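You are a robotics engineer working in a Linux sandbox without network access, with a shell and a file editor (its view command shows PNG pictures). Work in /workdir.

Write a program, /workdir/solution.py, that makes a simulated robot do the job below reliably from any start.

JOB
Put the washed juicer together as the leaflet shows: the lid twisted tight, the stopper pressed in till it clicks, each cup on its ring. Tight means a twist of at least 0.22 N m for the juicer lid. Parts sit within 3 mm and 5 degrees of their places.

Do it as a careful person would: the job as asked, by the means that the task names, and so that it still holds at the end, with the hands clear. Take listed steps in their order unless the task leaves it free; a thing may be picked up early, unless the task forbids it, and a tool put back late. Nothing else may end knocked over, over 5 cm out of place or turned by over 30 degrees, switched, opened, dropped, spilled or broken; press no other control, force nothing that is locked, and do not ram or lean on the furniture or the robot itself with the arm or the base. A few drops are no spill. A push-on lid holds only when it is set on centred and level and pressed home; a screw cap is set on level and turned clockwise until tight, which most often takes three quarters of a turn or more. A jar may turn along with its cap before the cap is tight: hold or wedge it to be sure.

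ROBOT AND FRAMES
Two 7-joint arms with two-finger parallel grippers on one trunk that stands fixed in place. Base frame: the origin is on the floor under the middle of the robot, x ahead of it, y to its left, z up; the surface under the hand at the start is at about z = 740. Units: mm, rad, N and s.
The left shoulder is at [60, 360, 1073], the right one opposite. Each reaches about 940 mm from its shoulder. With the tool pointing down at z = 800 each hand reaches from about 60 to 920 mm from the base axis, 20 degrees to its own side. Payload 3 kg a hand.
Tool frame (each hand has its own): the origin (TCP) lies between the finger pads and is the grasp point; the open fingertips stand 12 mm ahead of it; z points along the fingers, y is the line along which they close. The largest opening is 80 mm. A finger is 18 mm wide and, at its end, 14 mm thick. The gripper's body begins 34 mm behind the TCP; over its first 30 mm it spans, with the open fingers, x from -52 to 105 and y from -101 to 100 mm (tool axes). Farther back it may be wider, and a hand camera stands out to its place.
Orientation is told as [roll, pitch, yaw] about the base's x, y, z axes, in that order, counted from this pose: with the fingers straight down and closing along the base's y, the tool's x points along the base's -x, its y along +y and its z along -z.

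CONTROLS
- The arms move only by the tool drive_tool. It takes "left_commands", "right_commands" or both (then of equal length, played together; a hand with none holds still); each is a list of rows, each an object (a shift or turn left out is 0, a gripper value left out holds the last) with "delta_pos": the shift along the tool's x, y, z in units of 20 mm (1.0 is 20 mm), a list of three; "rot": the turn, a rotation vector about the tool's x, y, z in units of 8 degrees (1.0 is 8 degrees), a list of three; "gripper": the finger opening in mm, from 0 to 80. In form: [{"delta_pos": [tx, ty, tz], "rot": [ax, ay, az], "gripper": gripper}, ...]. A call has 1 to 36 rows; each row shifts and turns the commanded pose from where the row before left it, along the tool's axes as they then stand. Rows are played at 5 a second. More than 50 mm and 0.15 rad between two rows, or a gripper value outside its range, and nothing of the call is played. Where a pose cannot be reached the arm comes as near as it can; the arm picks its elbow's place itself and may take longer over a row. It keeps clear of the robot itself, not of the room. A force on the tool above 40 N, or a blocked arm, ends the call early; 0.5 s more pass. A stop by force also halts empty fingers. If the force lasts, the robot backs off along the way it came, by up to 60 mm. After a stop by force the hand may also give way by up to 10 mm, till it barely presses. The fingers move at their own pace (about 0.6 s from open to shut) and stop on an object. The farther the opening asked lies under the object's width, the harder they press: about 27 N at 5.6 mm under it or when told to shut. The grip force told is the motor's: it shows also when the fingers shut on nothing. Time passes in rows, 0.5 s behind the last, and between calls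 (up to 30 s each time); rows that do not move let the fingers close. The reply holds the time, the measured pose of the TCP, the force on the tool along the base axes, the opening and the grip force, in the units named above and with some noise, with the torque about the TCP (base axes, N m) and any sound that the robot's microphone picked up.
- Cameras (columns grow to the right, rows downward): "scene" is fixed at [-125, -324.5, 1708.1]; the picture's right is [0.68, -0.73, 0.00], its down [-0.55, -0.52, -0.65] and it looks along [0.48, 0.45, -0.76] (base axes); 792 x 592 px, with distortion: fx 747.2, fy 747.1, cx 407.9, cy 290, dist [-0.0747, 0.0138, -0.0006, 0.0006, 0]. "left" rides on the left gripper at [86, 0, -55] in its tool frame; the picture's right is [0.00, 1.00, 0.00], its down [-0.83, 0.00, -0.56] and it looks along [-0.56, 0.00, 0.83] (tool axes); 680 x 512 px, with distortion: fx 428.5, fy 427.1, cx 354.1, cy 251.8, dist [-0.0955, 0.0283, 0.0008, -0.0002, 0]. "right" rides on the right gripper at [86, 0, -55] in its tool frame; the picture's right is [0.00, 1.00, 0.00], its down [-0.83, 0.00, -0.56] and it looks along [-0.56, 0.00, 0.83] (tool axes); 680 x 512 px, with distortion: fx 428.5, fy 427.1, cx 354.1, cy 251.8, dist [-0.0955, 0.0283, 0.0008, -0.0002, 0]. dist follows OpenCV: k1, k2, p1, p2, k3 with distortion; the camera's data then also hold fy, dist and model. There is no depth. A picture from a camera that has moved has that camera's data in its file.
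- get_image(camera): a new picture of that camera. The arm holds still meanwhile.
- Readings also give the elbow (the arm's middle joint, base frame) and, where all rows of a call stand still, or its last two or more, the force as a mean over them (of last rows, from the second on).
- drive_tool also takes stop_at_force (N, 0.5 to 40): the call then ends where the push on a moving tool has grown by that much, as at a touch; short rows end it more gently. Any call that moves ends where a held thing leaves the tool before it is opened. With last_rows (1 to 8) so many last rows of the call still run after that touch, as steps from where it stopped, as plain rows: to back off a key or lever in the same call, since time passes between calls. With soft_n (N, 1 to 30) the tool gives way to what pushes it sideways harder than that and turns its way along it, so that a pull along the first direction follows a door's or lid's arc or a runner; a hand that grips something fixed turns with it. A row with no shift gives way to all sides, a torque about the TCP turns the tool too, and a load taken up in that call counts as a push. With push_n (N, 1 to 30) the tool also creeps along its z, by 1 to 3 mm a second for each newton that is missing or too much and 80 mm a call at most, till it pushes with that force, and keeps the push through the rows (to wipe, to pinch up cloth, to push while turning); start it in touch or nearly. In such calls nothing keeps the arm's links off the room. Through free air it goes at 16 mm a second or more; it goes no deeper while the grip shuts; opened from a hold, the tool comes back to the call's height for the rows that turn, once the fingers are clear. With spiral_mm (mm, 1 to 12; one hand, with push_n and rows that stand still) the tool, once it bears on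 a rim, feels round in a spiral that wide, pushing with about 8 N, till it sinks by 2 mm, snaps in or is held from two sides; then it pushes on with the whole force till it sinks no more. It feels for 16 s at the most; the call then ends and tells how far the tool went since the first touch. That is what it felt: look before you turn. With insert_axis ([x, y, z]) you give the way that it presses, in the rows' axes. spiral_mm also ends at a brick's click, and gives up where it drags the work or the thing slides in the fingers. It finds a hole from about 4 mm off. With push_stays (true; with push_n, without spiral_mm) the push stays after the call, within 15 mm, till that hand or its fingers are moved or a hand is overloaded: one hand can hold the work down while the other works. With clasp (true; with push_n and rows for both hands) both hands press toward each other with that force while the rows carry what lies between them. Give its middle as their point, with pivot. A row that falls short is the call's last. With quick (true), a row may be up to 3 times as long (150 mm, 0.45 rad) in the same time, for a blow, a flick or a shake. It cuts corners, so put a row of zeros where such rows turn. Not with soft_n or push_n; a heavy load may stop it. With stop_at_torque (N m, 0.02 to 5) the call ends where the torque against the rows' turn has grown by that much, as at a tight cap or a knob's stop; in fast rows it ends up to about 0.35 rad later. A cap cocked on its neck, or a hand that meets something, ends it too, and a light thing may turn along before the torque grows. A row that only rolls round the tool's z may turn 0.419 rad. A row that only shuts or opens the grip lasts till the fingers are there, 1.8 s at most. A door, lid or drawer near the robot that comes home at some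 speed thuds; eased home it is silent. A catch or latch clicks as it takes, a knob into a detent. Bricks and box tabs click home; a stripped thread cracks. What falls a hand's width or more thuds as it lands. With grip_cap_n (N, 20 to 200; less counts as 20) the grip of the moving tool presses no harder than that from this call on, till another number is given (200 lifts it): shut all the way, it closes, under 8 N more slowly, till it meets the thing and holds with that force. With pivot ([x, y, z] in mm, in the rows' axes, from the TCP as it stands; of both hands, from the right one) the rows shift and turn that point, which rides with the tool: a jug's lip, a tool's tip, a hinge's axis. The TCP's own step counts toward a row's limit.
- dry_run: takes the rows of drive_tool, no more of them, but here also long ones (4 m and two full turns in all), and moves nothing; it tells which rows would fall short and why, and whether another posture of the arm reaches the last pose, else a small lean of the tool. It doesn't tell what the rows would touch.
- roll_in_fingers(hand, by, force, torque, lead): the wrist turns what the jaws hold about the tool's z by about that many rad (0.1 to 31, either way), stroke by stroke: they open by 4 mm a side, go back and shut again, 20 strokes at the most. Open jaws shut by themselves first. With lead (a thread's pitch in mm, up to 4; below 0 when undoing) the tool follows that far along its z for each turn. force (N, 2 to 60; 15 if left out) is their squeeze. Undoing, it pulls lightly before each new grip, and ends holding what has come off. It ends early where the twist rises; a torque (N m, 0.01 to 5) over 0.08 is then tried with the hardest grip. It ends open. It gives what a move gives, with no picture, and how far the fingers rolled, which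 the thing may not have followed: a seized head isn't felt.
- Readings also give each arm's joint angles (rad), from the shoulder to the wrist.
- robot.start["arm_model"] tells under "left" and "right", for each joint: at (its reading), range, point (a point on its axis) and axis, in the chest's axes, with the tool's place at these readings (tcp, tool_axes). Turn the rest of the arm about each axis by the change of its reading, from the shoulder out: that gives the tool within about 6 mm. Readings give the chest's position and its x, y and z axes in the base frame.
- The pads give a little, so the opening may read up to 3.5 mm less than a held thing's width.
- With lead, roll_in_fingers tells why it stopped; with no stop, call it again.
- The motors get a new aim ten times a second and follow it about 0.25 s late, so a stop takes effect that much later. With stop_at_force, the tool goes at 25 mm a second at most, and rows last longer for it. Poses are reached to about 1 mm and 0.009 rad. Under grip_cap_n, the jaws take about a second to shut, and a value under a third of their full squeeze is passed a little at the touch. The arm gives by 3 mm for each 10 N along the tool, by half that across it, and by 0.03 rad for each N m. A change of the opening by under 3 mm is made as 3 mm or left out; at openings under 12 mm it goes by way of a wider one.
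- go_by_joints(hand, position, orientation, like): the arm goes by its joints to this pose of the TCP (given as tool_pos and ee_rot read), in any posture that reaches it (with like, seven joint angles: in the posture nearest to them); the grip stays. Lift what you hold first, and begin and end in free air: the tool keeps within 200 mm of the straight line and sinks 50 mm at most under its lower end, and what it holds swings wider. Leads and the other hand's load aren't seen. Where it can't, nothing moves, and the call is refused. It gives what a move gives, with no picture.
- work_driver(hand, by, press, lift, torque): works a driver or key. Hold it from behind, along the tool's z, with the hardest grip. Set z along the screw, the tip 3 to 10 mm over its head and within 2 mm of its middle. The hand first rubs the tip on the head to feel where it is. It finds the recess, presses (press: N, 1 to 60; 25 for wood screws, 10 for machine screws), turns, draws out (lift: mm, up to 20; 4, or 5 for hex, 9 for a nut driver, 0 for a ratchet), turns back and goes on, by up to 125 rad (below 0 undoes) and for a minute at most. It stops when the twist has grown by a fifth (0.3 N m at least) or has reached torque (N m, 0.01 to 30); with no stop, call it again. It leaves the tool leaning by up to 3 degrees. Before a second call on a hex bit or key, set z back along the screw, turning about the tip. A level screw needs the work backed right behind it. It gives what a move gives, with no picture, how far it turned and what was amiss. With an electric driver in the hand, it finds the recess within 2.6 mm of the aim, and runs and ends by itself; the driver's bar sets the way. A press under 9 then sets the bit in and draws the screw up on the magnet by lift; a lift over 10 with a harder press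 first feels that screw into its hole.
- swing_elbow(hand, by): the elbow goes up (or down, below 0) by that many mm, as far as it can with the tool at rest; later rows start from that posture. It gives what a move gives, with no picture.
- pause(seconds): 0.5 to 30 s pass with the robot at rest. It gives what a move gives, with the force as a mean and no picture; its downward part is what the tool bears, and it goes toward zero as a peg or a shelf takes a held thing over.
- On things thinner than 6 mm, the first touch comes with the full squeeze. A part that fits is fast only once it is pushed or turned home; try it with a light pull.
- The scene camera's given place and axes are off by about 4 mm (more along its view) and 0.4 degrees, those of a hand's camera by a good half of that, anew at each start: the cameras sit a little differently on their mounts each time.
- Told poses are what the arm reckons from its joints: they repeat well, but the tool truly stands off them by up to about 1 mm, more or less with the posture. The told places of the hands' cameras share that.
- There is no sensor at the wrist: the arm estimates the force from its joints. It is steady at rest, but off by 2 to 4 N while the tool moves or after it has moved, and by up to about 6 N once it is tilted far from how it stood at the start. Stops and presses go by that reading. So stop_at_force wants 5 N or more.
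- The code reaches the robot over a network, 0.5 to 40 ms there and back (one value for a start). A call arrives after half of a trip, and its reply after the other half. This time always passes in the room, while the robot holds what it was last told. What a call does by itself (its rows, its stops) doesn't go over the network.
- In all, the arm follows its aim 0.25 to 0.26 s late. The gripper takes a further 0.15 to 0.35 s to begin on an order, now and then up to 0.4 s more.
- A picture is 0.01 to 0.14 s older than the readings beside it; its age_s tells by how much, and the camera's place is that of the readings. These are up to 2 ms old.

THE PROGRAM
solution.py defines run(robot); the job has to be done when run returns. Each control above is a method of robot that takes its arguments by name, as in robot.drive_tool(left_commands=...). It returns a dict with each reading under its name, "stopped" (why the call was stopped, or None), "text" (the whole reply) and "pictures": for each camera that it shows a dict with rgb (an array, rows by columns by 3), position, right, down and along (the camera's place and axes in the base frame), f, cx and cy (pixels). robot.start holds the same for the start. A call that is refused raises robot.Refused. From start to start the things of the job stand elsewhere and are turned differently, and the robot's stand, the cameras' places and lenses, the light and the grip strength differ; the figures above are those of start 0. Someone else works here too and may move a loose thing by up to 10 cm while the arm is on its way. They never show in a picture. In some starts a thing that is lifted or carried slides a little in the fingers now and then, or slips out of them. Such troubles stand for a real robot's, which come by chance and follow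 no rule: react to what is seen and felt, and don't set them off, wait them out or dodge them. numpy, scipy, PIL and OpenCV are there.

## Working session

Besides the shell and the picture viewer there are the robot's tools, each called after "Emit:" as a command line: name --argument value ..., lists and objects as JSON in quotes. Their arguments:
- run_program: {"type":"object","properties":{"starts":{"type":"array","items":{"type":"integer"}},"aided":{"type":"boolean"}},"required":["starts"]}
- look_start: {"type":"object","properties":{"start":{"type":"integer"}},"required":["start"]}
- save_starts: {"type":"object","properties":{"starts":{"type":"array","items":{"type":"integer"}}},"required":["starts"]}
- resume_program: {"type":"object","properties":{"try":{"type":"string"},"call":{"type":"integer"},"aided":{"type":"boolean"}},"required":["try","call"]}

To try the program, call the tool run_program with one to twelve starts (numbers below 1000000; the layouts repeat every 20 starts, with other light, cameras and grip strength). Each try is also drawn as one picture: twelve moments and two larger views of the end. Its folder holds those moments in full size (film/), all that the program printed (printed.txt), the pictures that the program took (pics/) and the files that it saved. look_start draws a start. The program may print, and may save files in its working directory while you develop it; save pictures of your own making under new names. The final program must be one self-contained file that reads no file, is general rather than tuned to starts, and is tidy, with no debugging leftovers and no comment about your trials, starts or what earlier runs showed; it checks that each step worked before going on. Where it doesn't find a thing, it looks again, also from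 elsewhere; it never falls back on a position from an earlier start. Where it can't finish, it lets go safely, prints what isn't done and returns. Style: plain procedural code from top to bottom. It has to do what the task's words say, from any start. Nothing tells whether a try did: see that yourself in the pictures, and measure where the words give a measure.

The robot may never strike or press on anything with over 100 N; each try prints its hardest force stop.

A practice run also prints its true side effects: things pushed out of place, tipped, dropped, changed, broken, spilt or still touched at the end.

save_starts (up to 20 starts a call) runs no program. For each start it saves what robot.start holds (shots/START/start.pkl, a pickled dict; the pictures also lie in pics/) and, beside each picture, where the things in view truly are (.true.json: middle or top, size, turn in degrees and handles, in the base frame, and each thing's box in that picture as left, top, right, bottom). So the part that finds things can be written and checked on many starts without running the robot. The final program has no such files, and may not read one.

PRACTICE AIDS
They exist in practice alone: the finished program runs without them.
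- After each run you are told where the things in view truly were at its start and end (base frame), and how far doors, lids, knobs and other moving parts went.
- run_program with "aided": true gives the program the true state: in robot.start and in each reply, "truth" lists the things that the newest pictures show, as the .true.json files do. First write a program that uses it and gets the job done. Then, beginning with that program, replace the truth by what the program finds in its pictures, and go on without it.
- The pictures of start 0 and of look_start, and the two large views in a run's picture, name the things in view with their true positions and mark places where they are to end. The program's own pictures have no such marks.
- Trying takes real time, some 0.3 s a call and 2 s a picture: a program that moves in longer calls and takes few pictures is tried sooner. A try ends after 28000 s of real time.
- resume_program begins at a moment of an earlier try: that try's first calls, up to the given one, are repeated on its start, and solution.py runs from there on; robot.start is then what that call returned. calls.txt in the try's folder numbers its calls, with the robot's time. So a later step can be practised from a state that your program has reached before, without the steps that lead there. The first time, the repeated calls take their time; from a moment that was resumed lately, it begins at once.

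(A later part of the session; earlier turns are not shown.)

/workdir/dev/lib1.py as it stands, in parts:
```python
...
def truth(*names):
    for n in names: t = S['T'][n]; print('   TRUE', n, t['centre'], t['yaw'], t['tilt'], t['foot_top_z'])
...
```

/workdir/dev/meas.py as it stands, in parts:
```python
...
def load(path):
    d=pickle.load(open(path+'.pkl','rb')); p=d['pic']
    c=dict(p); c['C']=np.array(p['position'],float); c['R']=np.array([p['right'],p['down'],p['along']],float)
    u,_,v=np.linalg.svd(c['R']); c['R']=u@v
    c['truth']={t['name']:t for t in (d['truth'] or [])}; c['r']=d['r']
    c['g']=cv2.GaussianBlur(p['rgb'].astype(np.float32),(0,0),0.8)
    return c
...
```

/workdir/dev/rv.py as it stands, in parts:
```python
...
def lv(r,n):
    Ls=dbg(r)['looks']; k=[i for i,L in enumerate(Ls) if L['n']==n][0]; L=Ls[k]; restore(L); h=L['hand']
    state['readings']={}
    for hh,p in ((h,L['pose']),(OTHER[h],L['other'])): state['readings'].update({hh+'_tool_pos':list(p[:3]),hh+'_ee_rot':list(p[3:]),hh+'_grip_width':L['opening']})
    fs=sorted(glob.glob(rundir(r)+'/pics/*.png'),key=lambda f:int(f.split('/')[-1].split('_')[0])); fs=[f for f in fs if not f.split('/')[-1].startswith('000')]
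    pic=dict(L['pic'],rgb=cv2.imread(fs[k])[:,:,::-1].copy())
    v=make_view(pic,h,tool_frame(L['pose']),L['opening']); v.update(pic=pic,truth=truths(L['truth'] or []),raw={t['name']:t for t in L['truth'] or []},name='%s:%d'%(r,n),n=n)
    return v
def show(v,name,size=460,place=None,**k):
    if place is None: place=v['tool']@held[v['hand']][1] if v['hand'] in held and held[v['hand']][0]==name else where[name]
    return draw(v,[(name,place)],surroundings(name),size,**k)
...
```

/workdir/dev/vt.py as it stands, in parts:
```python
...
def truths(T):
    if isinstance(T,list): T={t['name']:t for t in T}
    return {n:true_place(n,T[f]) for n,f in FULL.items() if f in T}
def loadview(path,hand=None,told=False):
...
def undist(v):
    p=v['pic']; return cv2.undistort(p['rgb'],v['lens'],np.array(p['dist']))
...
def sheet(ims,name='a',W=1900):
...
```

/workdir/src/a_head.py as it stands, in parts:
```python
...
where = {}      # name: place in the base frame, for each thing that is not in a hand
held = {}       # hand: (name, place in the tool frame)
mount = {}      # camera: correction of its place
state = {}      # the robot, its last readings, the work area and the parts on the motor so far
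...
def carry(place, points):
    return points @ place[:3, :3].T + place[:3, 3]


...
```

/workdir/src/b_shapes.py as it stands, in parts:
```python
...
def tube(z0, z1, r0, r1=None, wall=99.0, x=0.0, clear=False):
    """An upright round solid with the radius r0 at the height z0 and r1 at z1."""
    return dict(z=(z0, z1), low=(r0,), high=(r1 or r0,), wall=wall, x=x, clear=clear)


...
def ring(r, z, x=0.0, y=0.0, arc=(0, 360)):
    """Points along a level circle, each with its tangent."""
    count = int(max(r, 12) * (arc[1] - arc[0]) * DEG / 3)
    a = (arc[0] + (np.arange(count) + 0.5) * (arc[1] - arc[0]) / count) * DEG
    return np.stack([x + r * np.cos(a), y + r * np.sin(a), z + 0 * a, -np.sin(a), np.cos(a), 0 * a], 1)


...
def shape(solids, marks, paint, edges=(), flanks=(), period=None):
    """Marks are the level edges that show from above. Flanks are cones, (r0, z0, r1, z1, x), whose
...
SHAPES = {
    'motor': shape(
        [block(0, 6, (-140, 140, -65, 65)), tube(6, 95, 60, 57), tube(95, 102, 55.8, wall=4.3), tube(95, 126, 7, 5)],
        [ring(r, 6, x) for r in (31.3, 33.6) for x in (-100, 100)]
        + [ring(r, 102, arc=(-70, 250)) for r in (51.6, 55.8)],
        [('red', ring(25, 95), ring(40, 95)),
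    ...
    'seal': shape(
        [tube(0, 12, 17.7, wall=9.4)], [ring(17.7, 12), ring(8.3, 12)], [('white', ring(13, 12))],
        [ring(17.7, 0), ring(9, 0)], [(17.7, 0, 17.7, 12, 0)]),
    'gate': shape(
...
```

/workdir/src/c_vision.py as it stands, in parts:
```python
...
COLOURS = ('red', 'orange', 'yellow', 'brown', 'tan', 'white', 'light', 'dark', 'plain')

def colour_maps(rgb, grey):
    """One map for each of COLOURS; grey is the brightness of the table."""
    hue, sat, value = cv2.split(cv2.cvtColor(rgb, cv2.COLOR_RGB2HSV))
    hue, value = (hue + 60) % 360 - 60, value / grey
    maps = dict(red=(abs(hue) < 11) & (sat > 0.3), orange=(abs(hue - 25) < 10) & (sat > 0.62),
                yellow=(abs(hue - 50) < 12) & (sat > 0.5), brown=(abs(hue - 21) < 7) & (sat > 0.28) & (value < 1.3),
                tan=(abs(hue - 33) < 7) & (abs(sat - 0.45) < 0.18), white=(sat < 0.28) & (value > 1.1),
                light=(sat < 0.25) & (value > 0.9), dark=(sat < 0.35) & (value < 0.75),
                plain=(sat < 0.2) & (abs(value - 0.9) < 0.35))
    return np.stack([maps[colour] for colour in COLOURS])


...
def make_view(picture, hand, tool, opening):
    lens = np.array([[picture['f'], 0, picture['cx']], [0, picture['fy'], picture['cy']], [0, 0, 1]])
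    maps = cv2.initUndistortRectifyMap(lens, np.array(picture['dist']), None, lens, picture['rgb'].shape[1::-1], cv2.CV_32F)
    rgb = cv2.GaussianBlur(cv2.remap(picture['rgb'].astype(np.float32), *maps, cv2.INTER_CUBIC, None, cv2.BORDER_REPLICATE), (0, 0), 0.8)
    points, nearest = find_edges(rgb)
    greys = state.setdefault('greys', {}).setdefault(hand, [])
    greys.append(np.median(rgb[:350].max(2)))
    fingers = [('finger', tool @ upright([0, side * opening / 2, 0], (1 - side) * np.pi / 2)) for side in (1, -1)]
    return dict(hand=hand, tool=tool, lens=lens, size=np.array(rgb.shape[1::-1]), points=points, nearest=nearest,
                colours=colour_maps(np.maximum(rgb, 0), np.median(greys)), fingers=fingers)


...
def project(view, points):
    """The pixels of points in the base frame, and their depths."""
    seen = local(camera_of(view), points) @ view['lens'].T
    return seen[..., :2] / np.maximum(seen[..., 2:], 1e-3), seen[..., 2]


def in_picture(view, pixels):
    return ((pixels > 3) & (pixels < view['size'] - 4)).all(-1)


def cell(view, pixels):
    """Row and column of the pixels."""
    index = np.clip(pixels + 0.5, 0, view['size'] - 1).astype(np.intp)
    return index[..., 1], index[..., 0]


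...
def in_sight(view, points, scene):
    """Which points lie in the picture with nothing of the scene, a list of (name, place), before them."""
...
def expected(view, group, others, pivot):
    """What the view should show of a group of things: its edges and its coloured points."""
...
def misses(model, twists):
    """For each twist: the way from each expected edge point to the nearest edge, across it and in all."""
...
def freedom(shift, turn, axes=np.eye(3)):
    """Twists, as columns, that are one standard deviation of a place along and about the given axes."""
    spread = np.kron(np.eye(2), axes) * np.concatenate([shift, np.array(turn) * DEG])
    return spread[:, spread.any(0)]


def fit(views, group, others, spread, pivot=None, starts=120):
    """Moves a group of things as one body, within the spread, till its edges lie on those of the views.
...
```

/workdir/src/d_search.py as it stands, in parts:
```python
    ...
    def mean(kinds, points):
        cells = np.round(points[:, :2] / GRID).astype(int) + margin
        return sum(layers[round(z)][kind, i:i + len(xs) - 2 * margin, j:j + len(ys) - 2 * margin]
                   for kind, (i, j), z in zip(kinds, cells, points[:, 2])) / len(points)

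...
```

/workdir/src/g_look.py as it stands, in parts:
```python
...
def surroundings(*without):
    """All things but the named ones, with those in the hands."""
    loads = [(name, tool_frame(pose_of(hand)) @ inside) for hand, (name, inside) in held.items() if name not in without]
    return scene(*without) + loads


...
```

```bash
cd /workdir/dev && export OMP_NUM_THREADS=1 OPENBLAS_NUM_THREADS=1 && cat > t10.py <<'E'
from rv import *
ims=[]
for n in (82,85,107,114,117,134):
    v=lv('016_start28',n)
    pl=v['tool']@held[v['hand']][1] if v['hand'] in held else where['seal']
    sp=[freedom([2,2,1],[.5,.5,0])]
    r=fit([v],[('seal',pl)],surroundings('seal'),sp[0])
    print(n,r['edges'],r['colour'],r['count'])
    p=project(v,carry(r['motion']@pl,ring(13,12)[:,:3]))[0]
    im=undist(v); print(np.median(im[cell(v,p)],0),state['greys'][v['hand']][-1],np.median(state['greys'][v['hand']]))
    ims+=[show(v,'seal',600,r['motion']@pl)]
sheet(ims)
E
python t10.py
```

```text
82 0.8304975582870284 0.9821428571428571 96
[192. 183. 170.] 104.26175 94.606674
85 0.6826384078727121 0.375 93
[89. 84. 74.] 52.713585 93.696655
107 0.7213637629287576 0.375 93
[109.  93.  79.] 63.197365 118.092766
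114 0.503163843294355 0.017857142857142856 74
[91. 77. 64.] 75.89788 117.95056
117 0.5001040646565502 0.017857142857142856 74
[91. 78. 66.] 72.64082 115.1439
134 0.8587550553127765 0.020833333333333332 63
[101.  87.  73.] 68.7448 112.337234
```

View /workdir/pics/a.png

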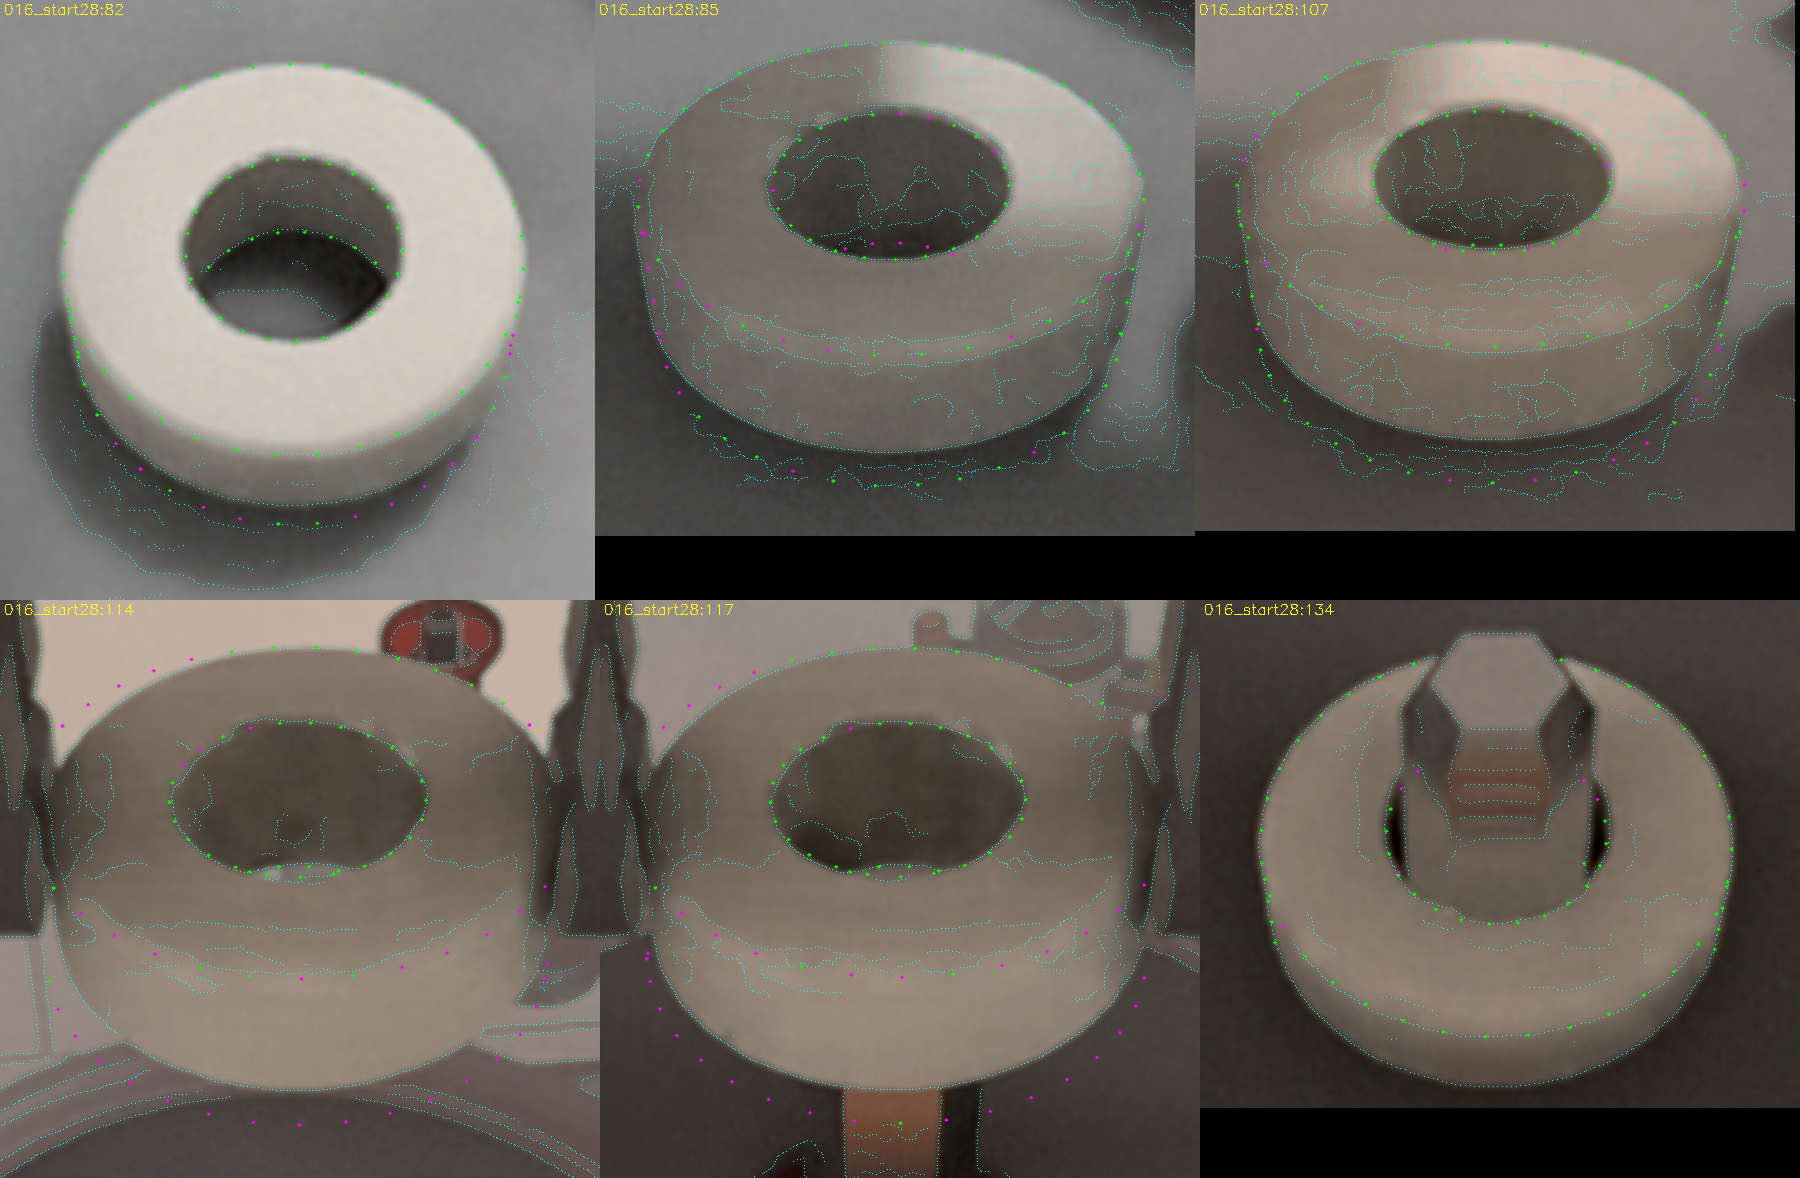

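```bash
cd /workdir && sed -n '107,114p;133,168p' runs/016_start28/log.txt | cut -c1-210; cat dev/t6.py; cd dev; cat > t11.py <<'E'
from rv import *
vs=[]
for n in (82,85,107,134):
    v=lv('016_start28',n)
    pl=where['seal']
    SHAPES['seal']=shape([tube(0, 12, 17.7, wall=9.4)], [ring(17.7, 12), ring(8.5, 12)], [('white', ring(13, 12))])
    r=fit([v],[('seal',pl)],[],freedom([2,2,0.3],[0,0,0])); pl=r['motion']@pl
    out=[]
    for z in np.arange(1,6.1,.5):
        SHAPES['seal']=shape([tube(z, 12, 17.7, wall=9.4)], [ring(17.7, z)], [('white', ring(13, 12))])
        m=expected(v,[('seal',pl)],[],np.zeros(3)); a,ap=misses(m,np.zeros((1,6)))
        out.append((z,round(float(np.exp(-.5*(ap/m['slack'])**2).mean()),2)))
    print(n,out)
E
python t11.py
```

```text
  83  122.8      . l 3 [478.0, 172.0, 802.6] [-0.2, 0.1, -44.8] F [0.6, -0.6, 1.2] Tz -0.02 w 54.5 0.1 j3 0.572 
  84  125.1      . l 9 [478.4, 172.3, 758.0] [-0.2, -0.3, -45.3] F [0.2, 1.0, 1.6] Tz -0.14 w 54.5 0.1 j3 0.417 
  85  125.1    fit seal q 0.35 moved [0.6, 0.6, 0.2] yaw 0.0 tilt 0.0 ERR [-0.3, 0.3, 0.2] yaw 0.0 truetilt 0 age 0
  86  126.6      . l 2 [478.3, 172.6, 757.5] [-0.2, -0.3, -45.4] F [0.0, 0.7, 0.8] Tz -0.1 w 33.6 4.6 j3 0.414 
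  87  127.7      . l 3 [478.4, 172.9, 787.8] [0.1, 0.2, -44.8] F [1.4, 1.5, 0.1] Tz -0.14 w 34.5 0.4 j3 0.508 
  87  127.7 !!! take the seal is not in the left hand
  87  127.7 recover
  88  130.6      . l 5 [478.7, 171.8, 848.9] [0.1, 0.1, -44.8] F [0.8, 0.5, -0.6] Tz -0.13 w 33.6 4.2 j3 0.712 
 107  155.4    fit seal q 0.36 moved [-0.4, -0.7, -0.2] yaw 0.0 tilt 0.0 ERR [-1.4, -0.1, 0.9] yaw 0.0 truetilt 0 age 0
 108  156.4      . r 1 [477.5, 172.0, 758.5] [0.3, -0.1, -30.0] F [1.1, 1.1, 0.7] Tz 0.08 w 54.1 0.1 j3 0.321 
 109  157.2      . r 1 [477.9, 171.8, 759.7] [-0.1, 0.0, -30.0] F [1.8, 0.2, 0.9] Tz 0.05 w 54.1 0.2 j3 0.323 
 110  158.5      . r 2 [477.9, 171.8, 759.6] [-0.1, 0.0, -30.0] F [1.9, 0.2, 1.0] Tz 0.06 w 33.4 5.2 j3 0.323 
 111  159.6      . r 3 [477.8, 171.4, 789.1] [-0.1, 0.0, -30.0] F [1.5, -0.8, 0.2] Tz 0.03 w 33.4 5.3 j3 0.339 
 111  159.6 travel right
 113  162.5      . r 10 [655.3, 96.4, 917.9] [0.2, -0.1, 1.5] F [0.1, 0.0, -0.7] Tz 0.03 w 33.4 4.6 j3 0.435 
 113  162.5 line_up right seal
 114  162.5    fit seal q 0.14 moved [1.2, 0.0, -0.3] yaw -0.0 tilt 0.5 ERR [-0.7, -0.6, 0.1] yaw 0.0 truetilt 2 age 0
 114  162.5    fit motor q 0.51 moved [0.6, -0.1, 0.7] yaw 0.0 tilt 0.0 ERR [0.8, -0.1, 0.7] yaw -0.4 truetilt 0 age 0
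 115  163.5      . r 1 [656.1, 97.2, 919.1] [-0.1, 0.2, 1.5] F [-0.5, -0.2, -0.5] Tz 0.0 w 33.4 5.4 j3 0.431 
 116  165.2      . r 6 [656.1, 96.9, 888.6] [-0.2, 0.2, 1.5] F [0.5, 0.1, 2.6] Tz 0.0 w 33.4 5.1 j3 0.417 
 116  165.2 lower right seal
 116  165.2 line_up right seal
 117  165.2    fit seal q 0.13 moved [1.4, -0.2, -0.4] yaw 0.0 tilt 0.9 ERR [0.2, -0.4, -0.4] yaw 0.0 truetilt 2 age 0
 117  165.2    fit motor q 0.49 moved [0.1, -0.1, 0.5] yaw 0.0 tilt 0.0 ERR [0.8, -0.2, 0.5] yaw -0.3 truetilt 0 age 0
 118  166.3      . r 1 [656.0, 96.9, 890.4] [0.2, -0.1, 2.0] F [0.0, 0.6, 2.3] Tz -0.06 w 33.4 5.1 j3 0.421 
 119  167.0      . r 1 [656.0, 97.0, 889.5] [-0.5, -0.2, 1.5] F [1.3, -0.8, 1.1] Tz -0.06 w 33.4 5.7 j3 0.412 
 120  168.3      . r 4 [656.7, 96.9, 883.1] [0.2, 0.0, 1.8] F [0.6, -0.8, 1.2] Tz 0.04 w 33.4 5.3 j3 0.415 
 121  170.2      . r 7 [655.4, 97.2, 864.4] [0.1, 0.0, 1.8] F [1.7, 0.1, 1.5] Tz 0.15 w 35.2 12.9 j3 0.407 
 122  171.9      . r 6 [655.7, 96.7, 855.1] [-0.3, 0.1, 1.6] F [0.5, 0.7, 1.5] Tz 0.16 w 35.2 12.6 j3 0.396 stopped in row 6 (right hand): the force on the tool changed by as much as was asked; the commanded po
 122  171.9 let_go right
 123  173.2      . r 1 [655.6, 96.7, 855.0] [-0.3, 0.1, 1.6] F [0.5, 0.5, 1.1] Tz 0.17 w 36.6 0.0 j3 0.396 
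 124  176.2      . r 5 [656.2, 96.2, 919.3] [-0.2, 0.0, 1.6] F [0.0, 0.2, -0.4] Tz 0.0 w 39.6 0.1 j3 0.414 
 124  176.2 press_seal right
 125  177.3      . r 1 [656.2, 96.2, 919.3] [-0.2, 0.0, 1.6] F [-0.1, 0.2, -0.3] Tz 0.0 w 20.7 0.2 j3 0.414 
 125  177.3 touch_top right seal
 125  177.3 travel right
 127  178.5      . r 3 [655.5, 97.8, 886.0] [-0.2, 0.0, 1.5] F [1.6, -1.1, 1.0] Tz -0.03 w 20.7 0.0 j3 0.398 
 128  179.2      . r 1 [656.3, 96.0, 870.0] [-0.2, 0.0, 1.6] F [0.0, 0.4, 0.4] Tz -0.02 w 20.7 0.0 j3 0.389 
 129  179.9      . r 1 [655.4, 96.6, 870.5] [-0.3, 0.0, 1.6] F [0.2, 0.6, -0.8] Tz -0.05 w 20.7 0.1 j3 0.389 
 130  181.9      . r 7 [656.3, 97.0, 860.0] [-0.2, 0.0, 1.5] F [1.7, -1.6, 0.7] Tz 0.03 w 20.7 0.1 j3 0.384 stopped in row 7 (right hand): the force on the tool changed by as much as was asked; the commanded po
 131  183.0      . r 2 [656.3, 97.1, 860.0] [-0.2, 0.1, 1.6] F [1.6, -1.3, 1.1] Tz 0.03 w 20.7 0.1 j3 0.382 stopped in row 2 (right hand): the force on the tool changed by as much as was asked; the commanded po
 132  183.9      . r 2 [656.4, 97.3, 860.0] [-0.1, 0.0, 1.6] F [0.0, -2.5, 5.7] Tz 0.04 w 20.5 0.1 j3 0.382 
 133  185.6      . r 6 [655.8, 97.1, 916.8] [-0.1, 0.0, 1.6] F [1.6, 0.1, -0.3] Tz -0.18 w 20.7 0.0 j3 0.396 
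 133  185.6 check_seated right seal
from vt import *
LOW,HIGH=np.array([230,-450]),np.array([980,720])
for s in map(int,sys.argv[1:]):
    state.clear(); mount.clear(); where.clear()
    V=[loadview(f[:-4],'left' if f[-6]=='l' else 'right') for f in sorted(glob.glob('/workdir/data/%d/s[lr]?.pkl'%s))[::-1]]
    T=truths(pickle.load(open('/workdir/data/%d/truth.pkl'%s,'rb')))
    t=time.time(); out=[]
    for n in SHAPES:
        if n=='finger': continue
        m,P=search(V,n,LOW,HIGH,3.0 if n in('motor','leaflet') else 1.5); where[n]=P
        if n=='motor':
            calibrate(V,['motor']); 
            ms=[merit(fit(V,[(n,Q)],[],on_table(n))) for Q in (where[n],where[n]@upright([0,0,0],np.pi))]; out.append('flip %.2f %.2f'%tuple(ms))
        e=np.linalg.norm((P-T[n])[:2,3]); ey=wrap(yaw_of(P)-yaw_of(T[n]),SHAPES[n]['period'])/DEG if SHAPES[n]['period'] else 0
        out.append('%s %.2f%s'%(n[:6],m,' !!%.0f/%.0f'%(e,ey) if e>4 or abs(ey)>4 else ''))
    print(s,' '.join(out),'%.0fs'%(time.time()-t),flush=True)
82 [(np.float64(1.0), 0.42), (np.float64(1.5), 0.51), (np.float64(2.0), 0.65), (np.float64(2.5), 0.77), (np.float64(3.0), 0.77), (np.float64(3.5), 0.7), (np.float64(4.0), 0.58), (np.float64(4.5), 0.43), (np.float64(5.0), 0.31), (np.float64(5.5), 0.32), (np.float64(6.0), 0.35)]
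85 [(np.float64(1.0), 0.41), (np.float64(1.5), 0.47), (np.float64(2.0), 0.45), (np.float64(2.5), 0.53), (np.float64(3.0), 0.82), (np.float64(3.5), 0.7), (np.float64(4.0), 0.34), (np.float64(4.5), 0.42), (np.float64(5.0), 0.39), (np.float64(5.5), 0.31), (np.float64(6.0), 0.3)]
107 [(np.float64(1.0), 0.63), (np.float64(1.5), 0.54), (np.float64(2.0), 0.45), (np.float64(2.5), 0.48), (np.float64(3.0), 0.49), (np.float64(3.5), 0.55), (np.float64(4.0), 0.9), (np.float64(4.5), 0.86), (np.float64(5.0), 0.53), (np.float64(5.5), 0.43), (np.float64(6.0), 0.48)]
134 [(np.float64(1.0), 0.27), (np.float64(1.5), 0.33), (np.float64(2.0), 0.4), (np.float64(2.5), 0.52), (np.float64(3.0), 0.68), (np.float64(3.5), 0.87), (np.float64(4.0), 0.96), (np.float64(4.5), 0.88), (np.float64(5.0), 0.68), (np.float64(5.5), 0.49), (np.float64(6.0), 0.36)]
```

```bash
cd /workdir/dev && export OMP_NUM_THREADS=1 OPENBLAS_NUM_THREADS=1 && cat > t11.py <<'E'
import pickle,glob,numpy as np
for s in range(20,40):
    o=[]
    for h in 'lr':
        ms=np.array([np.median(pickle.load(open(f,'rb'))['pic']['rgb'][:350].reshape(-1,3),0) for f in sorted(glob.glob('/workdir/data/%d/s%s?.pkl'%(s,h)))])
        m=np.median(ms,0); o.append('%s %s spread %s'%(m.round(),(m/m.mean()).round(2),(ms.mean(1)/m.mean()).round(1)))
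    print(s,*o)
E
python t11.py
```

```text
20 [106. 107. 108.] [0.99 1.   1.01] spread [1.  1.  1.1 1.  1.  1.3] [132. 151. 137.] [0.94 1.08 0.98] spread [1.  1.  1.1 1.  1.  1. ]
21 [111. 105.  98.] [1.06 1.   0.93] spread [0.9 1.  1.  1.  1.1 1.3] [134. 138. 124.] [1.02 1.05 0.94] spread [1.  0.9 1.  1.1 1.  1. ]
22 [104. 101. 100.] [1.02 1.   0.99] spread [0.9 0.9 1.1 1.  1.  1. ] [148. 149. 143.] [1.01 1.02 0.98] spread [1.  1.  0.9 1.  1.  1. ]
23 [104. 105. 103.] [1.   1.01 0.99] spread [0.9 1.  1.1 1.1 0.9 1. ] [142. 150. 136.] [1.   1.05 0.95] spread [1.1 1.  1.  0.9 1.  1. ]
24 [104. 103. 100.] [1.02 1.01 0.97] spread [0.9 0.9 1.1 1.  1.  1.1] [122. 128. 123.] [0.98 1.03 0.99] spread [1.  0.9 1.  1.  1.1 1. ]
25 [114. 113. 112.] [1.01 1.   0.99] spread [1.  1.  1.  1.1 0.9 1.1] [146. 148. 140.] [1.01 1.02 0.97] spread [1. 1. 1. 1. 1. 1.]
26 [102. 100.  98.] [1.02 1.   0.98] spread [1.  1.1 1.  1.1 0.9 1. ] [148. 156. 140.] [1.   1.05 0.95] spread [1.1 1.  0.9 1.  1.  1. ]
27 [114. 112. 108.] [1.02 1.   0.97] spread [1. 1. 1. 1. 1. 1.] [142. 140. 126.] [1.04 1.03 0.93] spread [1.  1.  1.1 1.  1.  0.9]
28 [90. 86. 86.] [1.02 0.99 0.98] spread [1.  1.  1.1 1.1 1.  1. ] [112. 104.  94.] [1.08 1.01 0.91] spread [1.  1.1 0.9 1.  1.1 0.9]
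29 [ 98. 104. 108.] [0.95 1.   1.05] spread [1.  1.  1.2 1.  1.  1. ] [126. 141. 137.] [0.94 1.05 1.02] spread [1.1 1.  0.9 1.  1.  1. ]
30 [95. 92. 92.] [1.02 0.99 0.99] spread [0.9 1.  1.  1.  1.1 1. ] [120. 124. 116.] [1.   1.03 0.97] spread [1.2 1.  0.9 1.  1.1 1. ]
31 [112. 112. 114.] [0.99 0.99 1.01] spread [1.  1.  1.  1.  0.9 1.1] [148. 160. 152.] [0.96 1.04 0.99] spread [1.1 0.9 1.  1.  1.  0.9]
32 [125. 124. 120.] [1.02 1.01 0.98] spread [0.9 0.9 1.1 1.1 1.  1. ] [148. 152. 138.] [1.02 1.04 0.94] spread [1.  1.  0.9 1.  1.1 1. ]
33 [96. 90. 88.] [1.05 0.99 0.96] spread [1.  1.  1.1 1.  1.  1.1] [110. 116. 107.] [0.99 1.05 0.96] spread [1.1 0.9 1.  1.  1.  1. ]
34 [104. 106. 109.] [0.98 1.   1.02] spread [1.  0.9 1.  1.  1.  1.1] [121. 130. 132.] [0.95 1.02 1.03] spread [1.  1.  1.  1.  1.  1.1]
35 [103. 102. 101.] [1.01 1.   0.99] spread [0.9 1.  1.  1.  0.9 1.2] [128. 136. 136.] [0.96 1.02 1.02] spread [1.  1.  1.  1.  0.9 1. ]
36 [106. 106. 106.] [1.   1.   1.01] spread [1.  0.9 1.  1.  0.9 1. ] [117. 115. 110.] [1.03 1.01 0.96] spread [1.  1.  1.  1.  1.  1.1]
37 [102. 102.  95.] [1.03 1.02 0.95] spread [1.  0.9 1.1 1.  1.  1. ] [136. 130. 124.] [1.04 1.   0.96] spread [1.  1.  1.  1.  1.1 0.9]
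38 [84. 86. 88.] [0.98 1.   1.02] spread [1.  0.9 1.  1.  1.  1.1] [118. 128. 121.] [0.96 1.05 0.99] spread [0.9 1.  1.  1.1 1.  1. ]
39 [111. 108. 108.] [1.02 0.99 0.99] spread [0.9 1.  1.  1.1 1.1 1. ] [128. 140. 132.] [0.96 1.05 0.99] spread [1.1 0.9 1.  1.  1.  0.9]
```

```bash
cd /workdir/dev && export OMP_NUM_THREADS=1 OPENBLAS_NUM_THREADS=1 && (python t6.py 21 28 29 38 > /tmp/before.txt &) ; sleep 3; cd /workdir && python - <<'E'
import re
def sub(f,a,b):
    s=open('src/'+f).read(); assert s.count(a)==1,(f,a,s.count(a)); open('src/'+f,'w').write(s.replace(a,b))
sub('c_vision.py','''def colour_maps(rgb, grey):
    """One map for each of COLOURS; grey is the brightness of the table."""
    hue, sat, value = cv2.split(cv2.cvtColor(rgb, cv2.COLOR_RGB2HSV))
    hue, value = (hue + 60) % 360 - 60, value / grey
''','''def colour_maps(rgb):
    """One map for each of COLOURS, from a picture in which the lit table has the value 1."""
    hue, sat, value = cv2.split(cv2.cvtColor(rgb, cv2.COLOR_RGB2HSV))
    hue, shade = (hue + 60) % 360 - 60, min(np.median(value[:350]), 1)
''')
sub('c_vision.py',"white=(sat < 0.28) & (value > 1.1),","white=(sat < 0.28) & (value > 1.1 * shade),")
sub('c_vision.py',"light=(sat < 0.25) & (value > 0.9),","light=(sat < 0.25) & (value > 0.9 * shade),")
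sub('c_vision.py',"plain=(sat < 0.2) & (abs(value - 0.9) < 0.35))","plain=(sat < 0.2) & (value > 0.55 * shade) & (value < 1.25))")
sub('c_vision.py',"    greys.append(np.median(rgb[:350].max(2)))\n","    greys.append(np.median(rgb[:350], (0, 1)))\n")
sub('c_vision.py',"colours=colour_maps(np.maximum(rgb, 0), np.median(greys))","colours=colour_maps(np.maximum(rgb, 0) / np.median(greys[:8], 0))")
sub('b_shapes.py','''        [tube(0, 12, 17.7, wall=9.4)], [ring(17.7, 12), ring(8.3, 12)], [('white', ring(13, 12))],
        [ring(17.7, 0), ring(9, 0)], [(17.7, 0, 17.7, 12, 0)]),''','''        [tube(0, 4, 12, wall=3.5), tube(4, 12, 17.7, wall=9.2)], [ring(17.7, 12), ring(8.5, 12)], [('white', ring(13, 12))],
        [ring(17.7, 3.9), ring(9, 0)], [(17.7, 4, 17.7, 12, 0)]),''')
E
cd dev; python t6.py 21 28 29 38 > /tmp/after.txt; cat /tmp/before.txt /tmp/after.txt
```

```text
21 flip 0.63 0.53 motor 0.53 leafle 0.60 block 0.86 hopper 0.63 bowl 0.53 seal 0.77 gate 0.68 stoppe 0.63 auger 0.45 cage 0.72 strain 0.54 lid 0.57 pulp c 0.61 pusher 0.63 juice  0.51 54s
28 flip 0.64 0.53 motor 0.54 leafle 0.63 block 0.70 !!4/-0 hopper 0.65 bowl 0.48 !!6/0 seal 0.70 !!5/0 gate 0.66 !!4/-0 stoppe 0.59 auger 0.43 !!5/0 cage 0.72 !!5/0 strain 0.69 !!5/0 lid 0.53 pulp c 0.53 pusher 0.54 juice  0.59 !!5/0 50s
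29 flip 0.56 0.47 motor 0.43 leafle 0.64 !!4/-0 block 0.52 hopper 0.65 bowl 0.46 seal 0.56 gate 0.58 stoppe 0.53 auger 0.41 cage 0.53 strain 0.45 lid 0.55 pulp c 0.54 pusher 0.43 juice  0.50 49s
21 flip 0.63 0.52 motor 0.52 leafle 0.65 block 0.66 hopper 0.63 bowl 0.50 seal 0.81 gate 0.68 stoppe 0.63 auger 0.43 cage 0.72 strain 0.54 lid 0.56 pulp c 0.59 pusher 0.63 juice  0.51 45s
28 flip 0.64 0.53 motor 0.54 leafle 0.64 block 0.65 !!4/-0 hopper 0.65 bowl 0.46 !!6/-0 seal 0.74 !!4/0 gate 0.66 !!4/-0 stoppe 0.59 auger 0.43 !!4/0 cage 0.72 !!5/0 strain 0.69 !!5/0 lid 0.53 pulp c 0.47 pusher 0.49 juice  0.59 !!5/0 52s
29 flip 0.58 0.47 motor 0.45 leafle 0.70 !!4/-0 block 0.49 hopper 0.65 bowl 0.44 seal 0.60 gate 0.58 stoppe 0.52 auger 0.33 cage 0.55 strain 0.44 lid 0.55 pulp c 0.51 pusher 0.43 juice  0.50 52s
38 flip 0.65 0.52 motor 0.48 leafle 0.71 block 0.59 hopper 0.68 bowl 0.60 seal 0.79 gate 0.70 stoppe 0.74 auger 0.35 cage 0.73 strain 0.67 lid 0.63 pulp c 0.64 pusher 0.41 juice  0.57 44s
```

```bash
cd /workdir/dev && export OMP_NUM_THREADS=1 OPENBLAS_NUM_THREADS=1 && tail -1 /tmp/before.txt; cat > t11.py <<'E'
from vt import *
import vt
D={}
for s in range(20,40,1):
    state.clear(); mount.clear(); where.clear()
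    T=truths(pickle.load(open('/workdir/data/%d/truth.pkl'%s,'rb')))
    V=[loadview(f[:-4],'left' if f[-6]=='l' else 'right') for f in sorted(glob.glob('/workdir/data/%d/s[lr]?.pkl'%s))[::-1]]
    for v in V:
        im=cv2.GaussianBlur(undist(v).astype(np.float32),(0,0),0.8)/np.median(state['greys'][v['hand']],0); hsv=cv2.cvtColor(im.astype(np.float32),cv2.COLOR_RGB2HSV); hsv[...,0]=(hsv[...,0]+60)%360-60
        for n,P in T.items():
            if not in_picture(v,project(v,P[None,:3,3])[0]).any(): continue
            for c,sp in SHAPES[n]['paint']:
                sp=carry(P,sp); ok=in_sight(v,sp,list(T.items()))
                if ok.sum()>3: D.setdefault((n,c),[]).append(np.median(hsv[cell(v,project(v,sp[ok])[0])],0))
for k,a in D.items(): print(k,len(a),*[np.percentile(np.array(a)[:,i],[5,25,50,75,95]).round(2 if i else 0) for i in range(3)])
E
python t11.py
```

```text
38 flip 0.63 0.52 motor 0.47 leafle 0.71 block 0.76 hopper 0.68 bowl 0.61 seal 0.73 gate 0.70 stoppe 0.74 auger 0.46 cage 0.73 strain 0.67 lid 0.63 pulp c 0.66 pusher 0.49 juice  0.58 53s
('hopper', 'red') 88 [-1. -0.  0.  1.  2.] [0.61 0.65 0.67 0.7  0.76] [0.95 1.06 1.12 1.19 1.28]
('lid', 'plain') 129 [201. 224. 246. 261. 282.] [0.05 0.06 0.07 0.08 0.11] [0.87 0.93 0.97 1.05 1.23]
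('pulp cup', 'dark') 71 [-47. -26.  36. 252. 285.] [0.04 0.05 0.07 0.09 0.11] [0.11 0.27 0.39 0.58 0.81]
('stopper', 'orange') 97 [22. 24. 25. 25. 26.] [0.71 0.78 0.81 0.83 0.86] [1.15 1.49 1.71 1.85 2.16]
('pusher', 'dark') 69 [-51. -42. -14. 272. 291.] [0.03 0.05 0.06 0.08 0.1 ] [0.24 0.39 0.61 0.82 1.15]
('motor', 'red') 119 [-1.  0.  1.  2.  2.] [0.31 0.48 0.63 0.68 0.71] [0.73 1.04 1.28 1.49 1.68]
('motor', 'light') 130 [-31.  -5.  18.  29.  64.] [0.02 0.04 0.06 0.09 0.11] [0.65 0.82 1.03 1.21 1.4 ]
('block', 'tan') 82 [25. 29. 30. 31. 33.] [0.34 0.38 0.43 0.47 0.49] [0.96 1.23 1.41 1.68 1.89]
('auger', 'brown') 68 [13. 16. 19. 21. 23.] [0.3  0.39 0.44 0.48 0.5 ] [0.47 0.63 0.73 0.81 0.95]
('leaflet', 'red') 103 [-1.  2.  6.  7.  9.] [0.32 0.36 0.38 0.39 0.53] [0.64 0.77 0.93 1.1  1.26]
('leaflet', 'dark') 81 [-40. -27. -10.  15. 119.] [0.02 0.04 0.06 0.09 0.11] [0.23 0.27 0.3  0.33 0.42]
('leaflet', 'light') 82 [-7. 10. 30. 35. 42.] [0.05 0.08 0.09 0.1  0.12] [1.07 1.36 1.57 1.7  1.86]
('gate', 'yellow') 85 [41. 44. 46. 47. 49.] [0.57 0.7  0.74 0.79 0.81] [1.06 1.32 1.63 1.81 2.09]
('strainer', 'dark') 62 [-23.  51. 194. 226. 247.] [0.02 0.02 0.03 0.04 0.07] [0.3  0.4  0.47 0.53 0.6 ]
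('cage', 'light') 66 [-28.  61. 211. 227. 262.] [0.01 0.02 0.02 0.03 0.05] [0.79 0.99 1.16 1.28 1.51]
('bowl', 'orange') 89 [17. 22. 24. 25. 25.] [0.28 0.63 0.75 0.78 0.8 ] [1.   1.32 1.53 1.67 1.92]
('bowl', 'dark') 103 [-15.   8.  25. 186. 220.] [0.02 0.03 0.03 0.04 0.05] [0.36 0.41 0.43 0.47 0.65]
('seal', 'white') 81 [-10.  20.  32.  38.  66.] [0.04 0.07 0.09 0.11 0.13] [1.1  1.45 1.67 1.93 2.21]
('juice cup', 'plain') 52 [196. 201. 207. 212. 215.] [0.04 0.05 0.06 0.07 0.09] [0.88 0.95 1.01 1.06 1.14]
```

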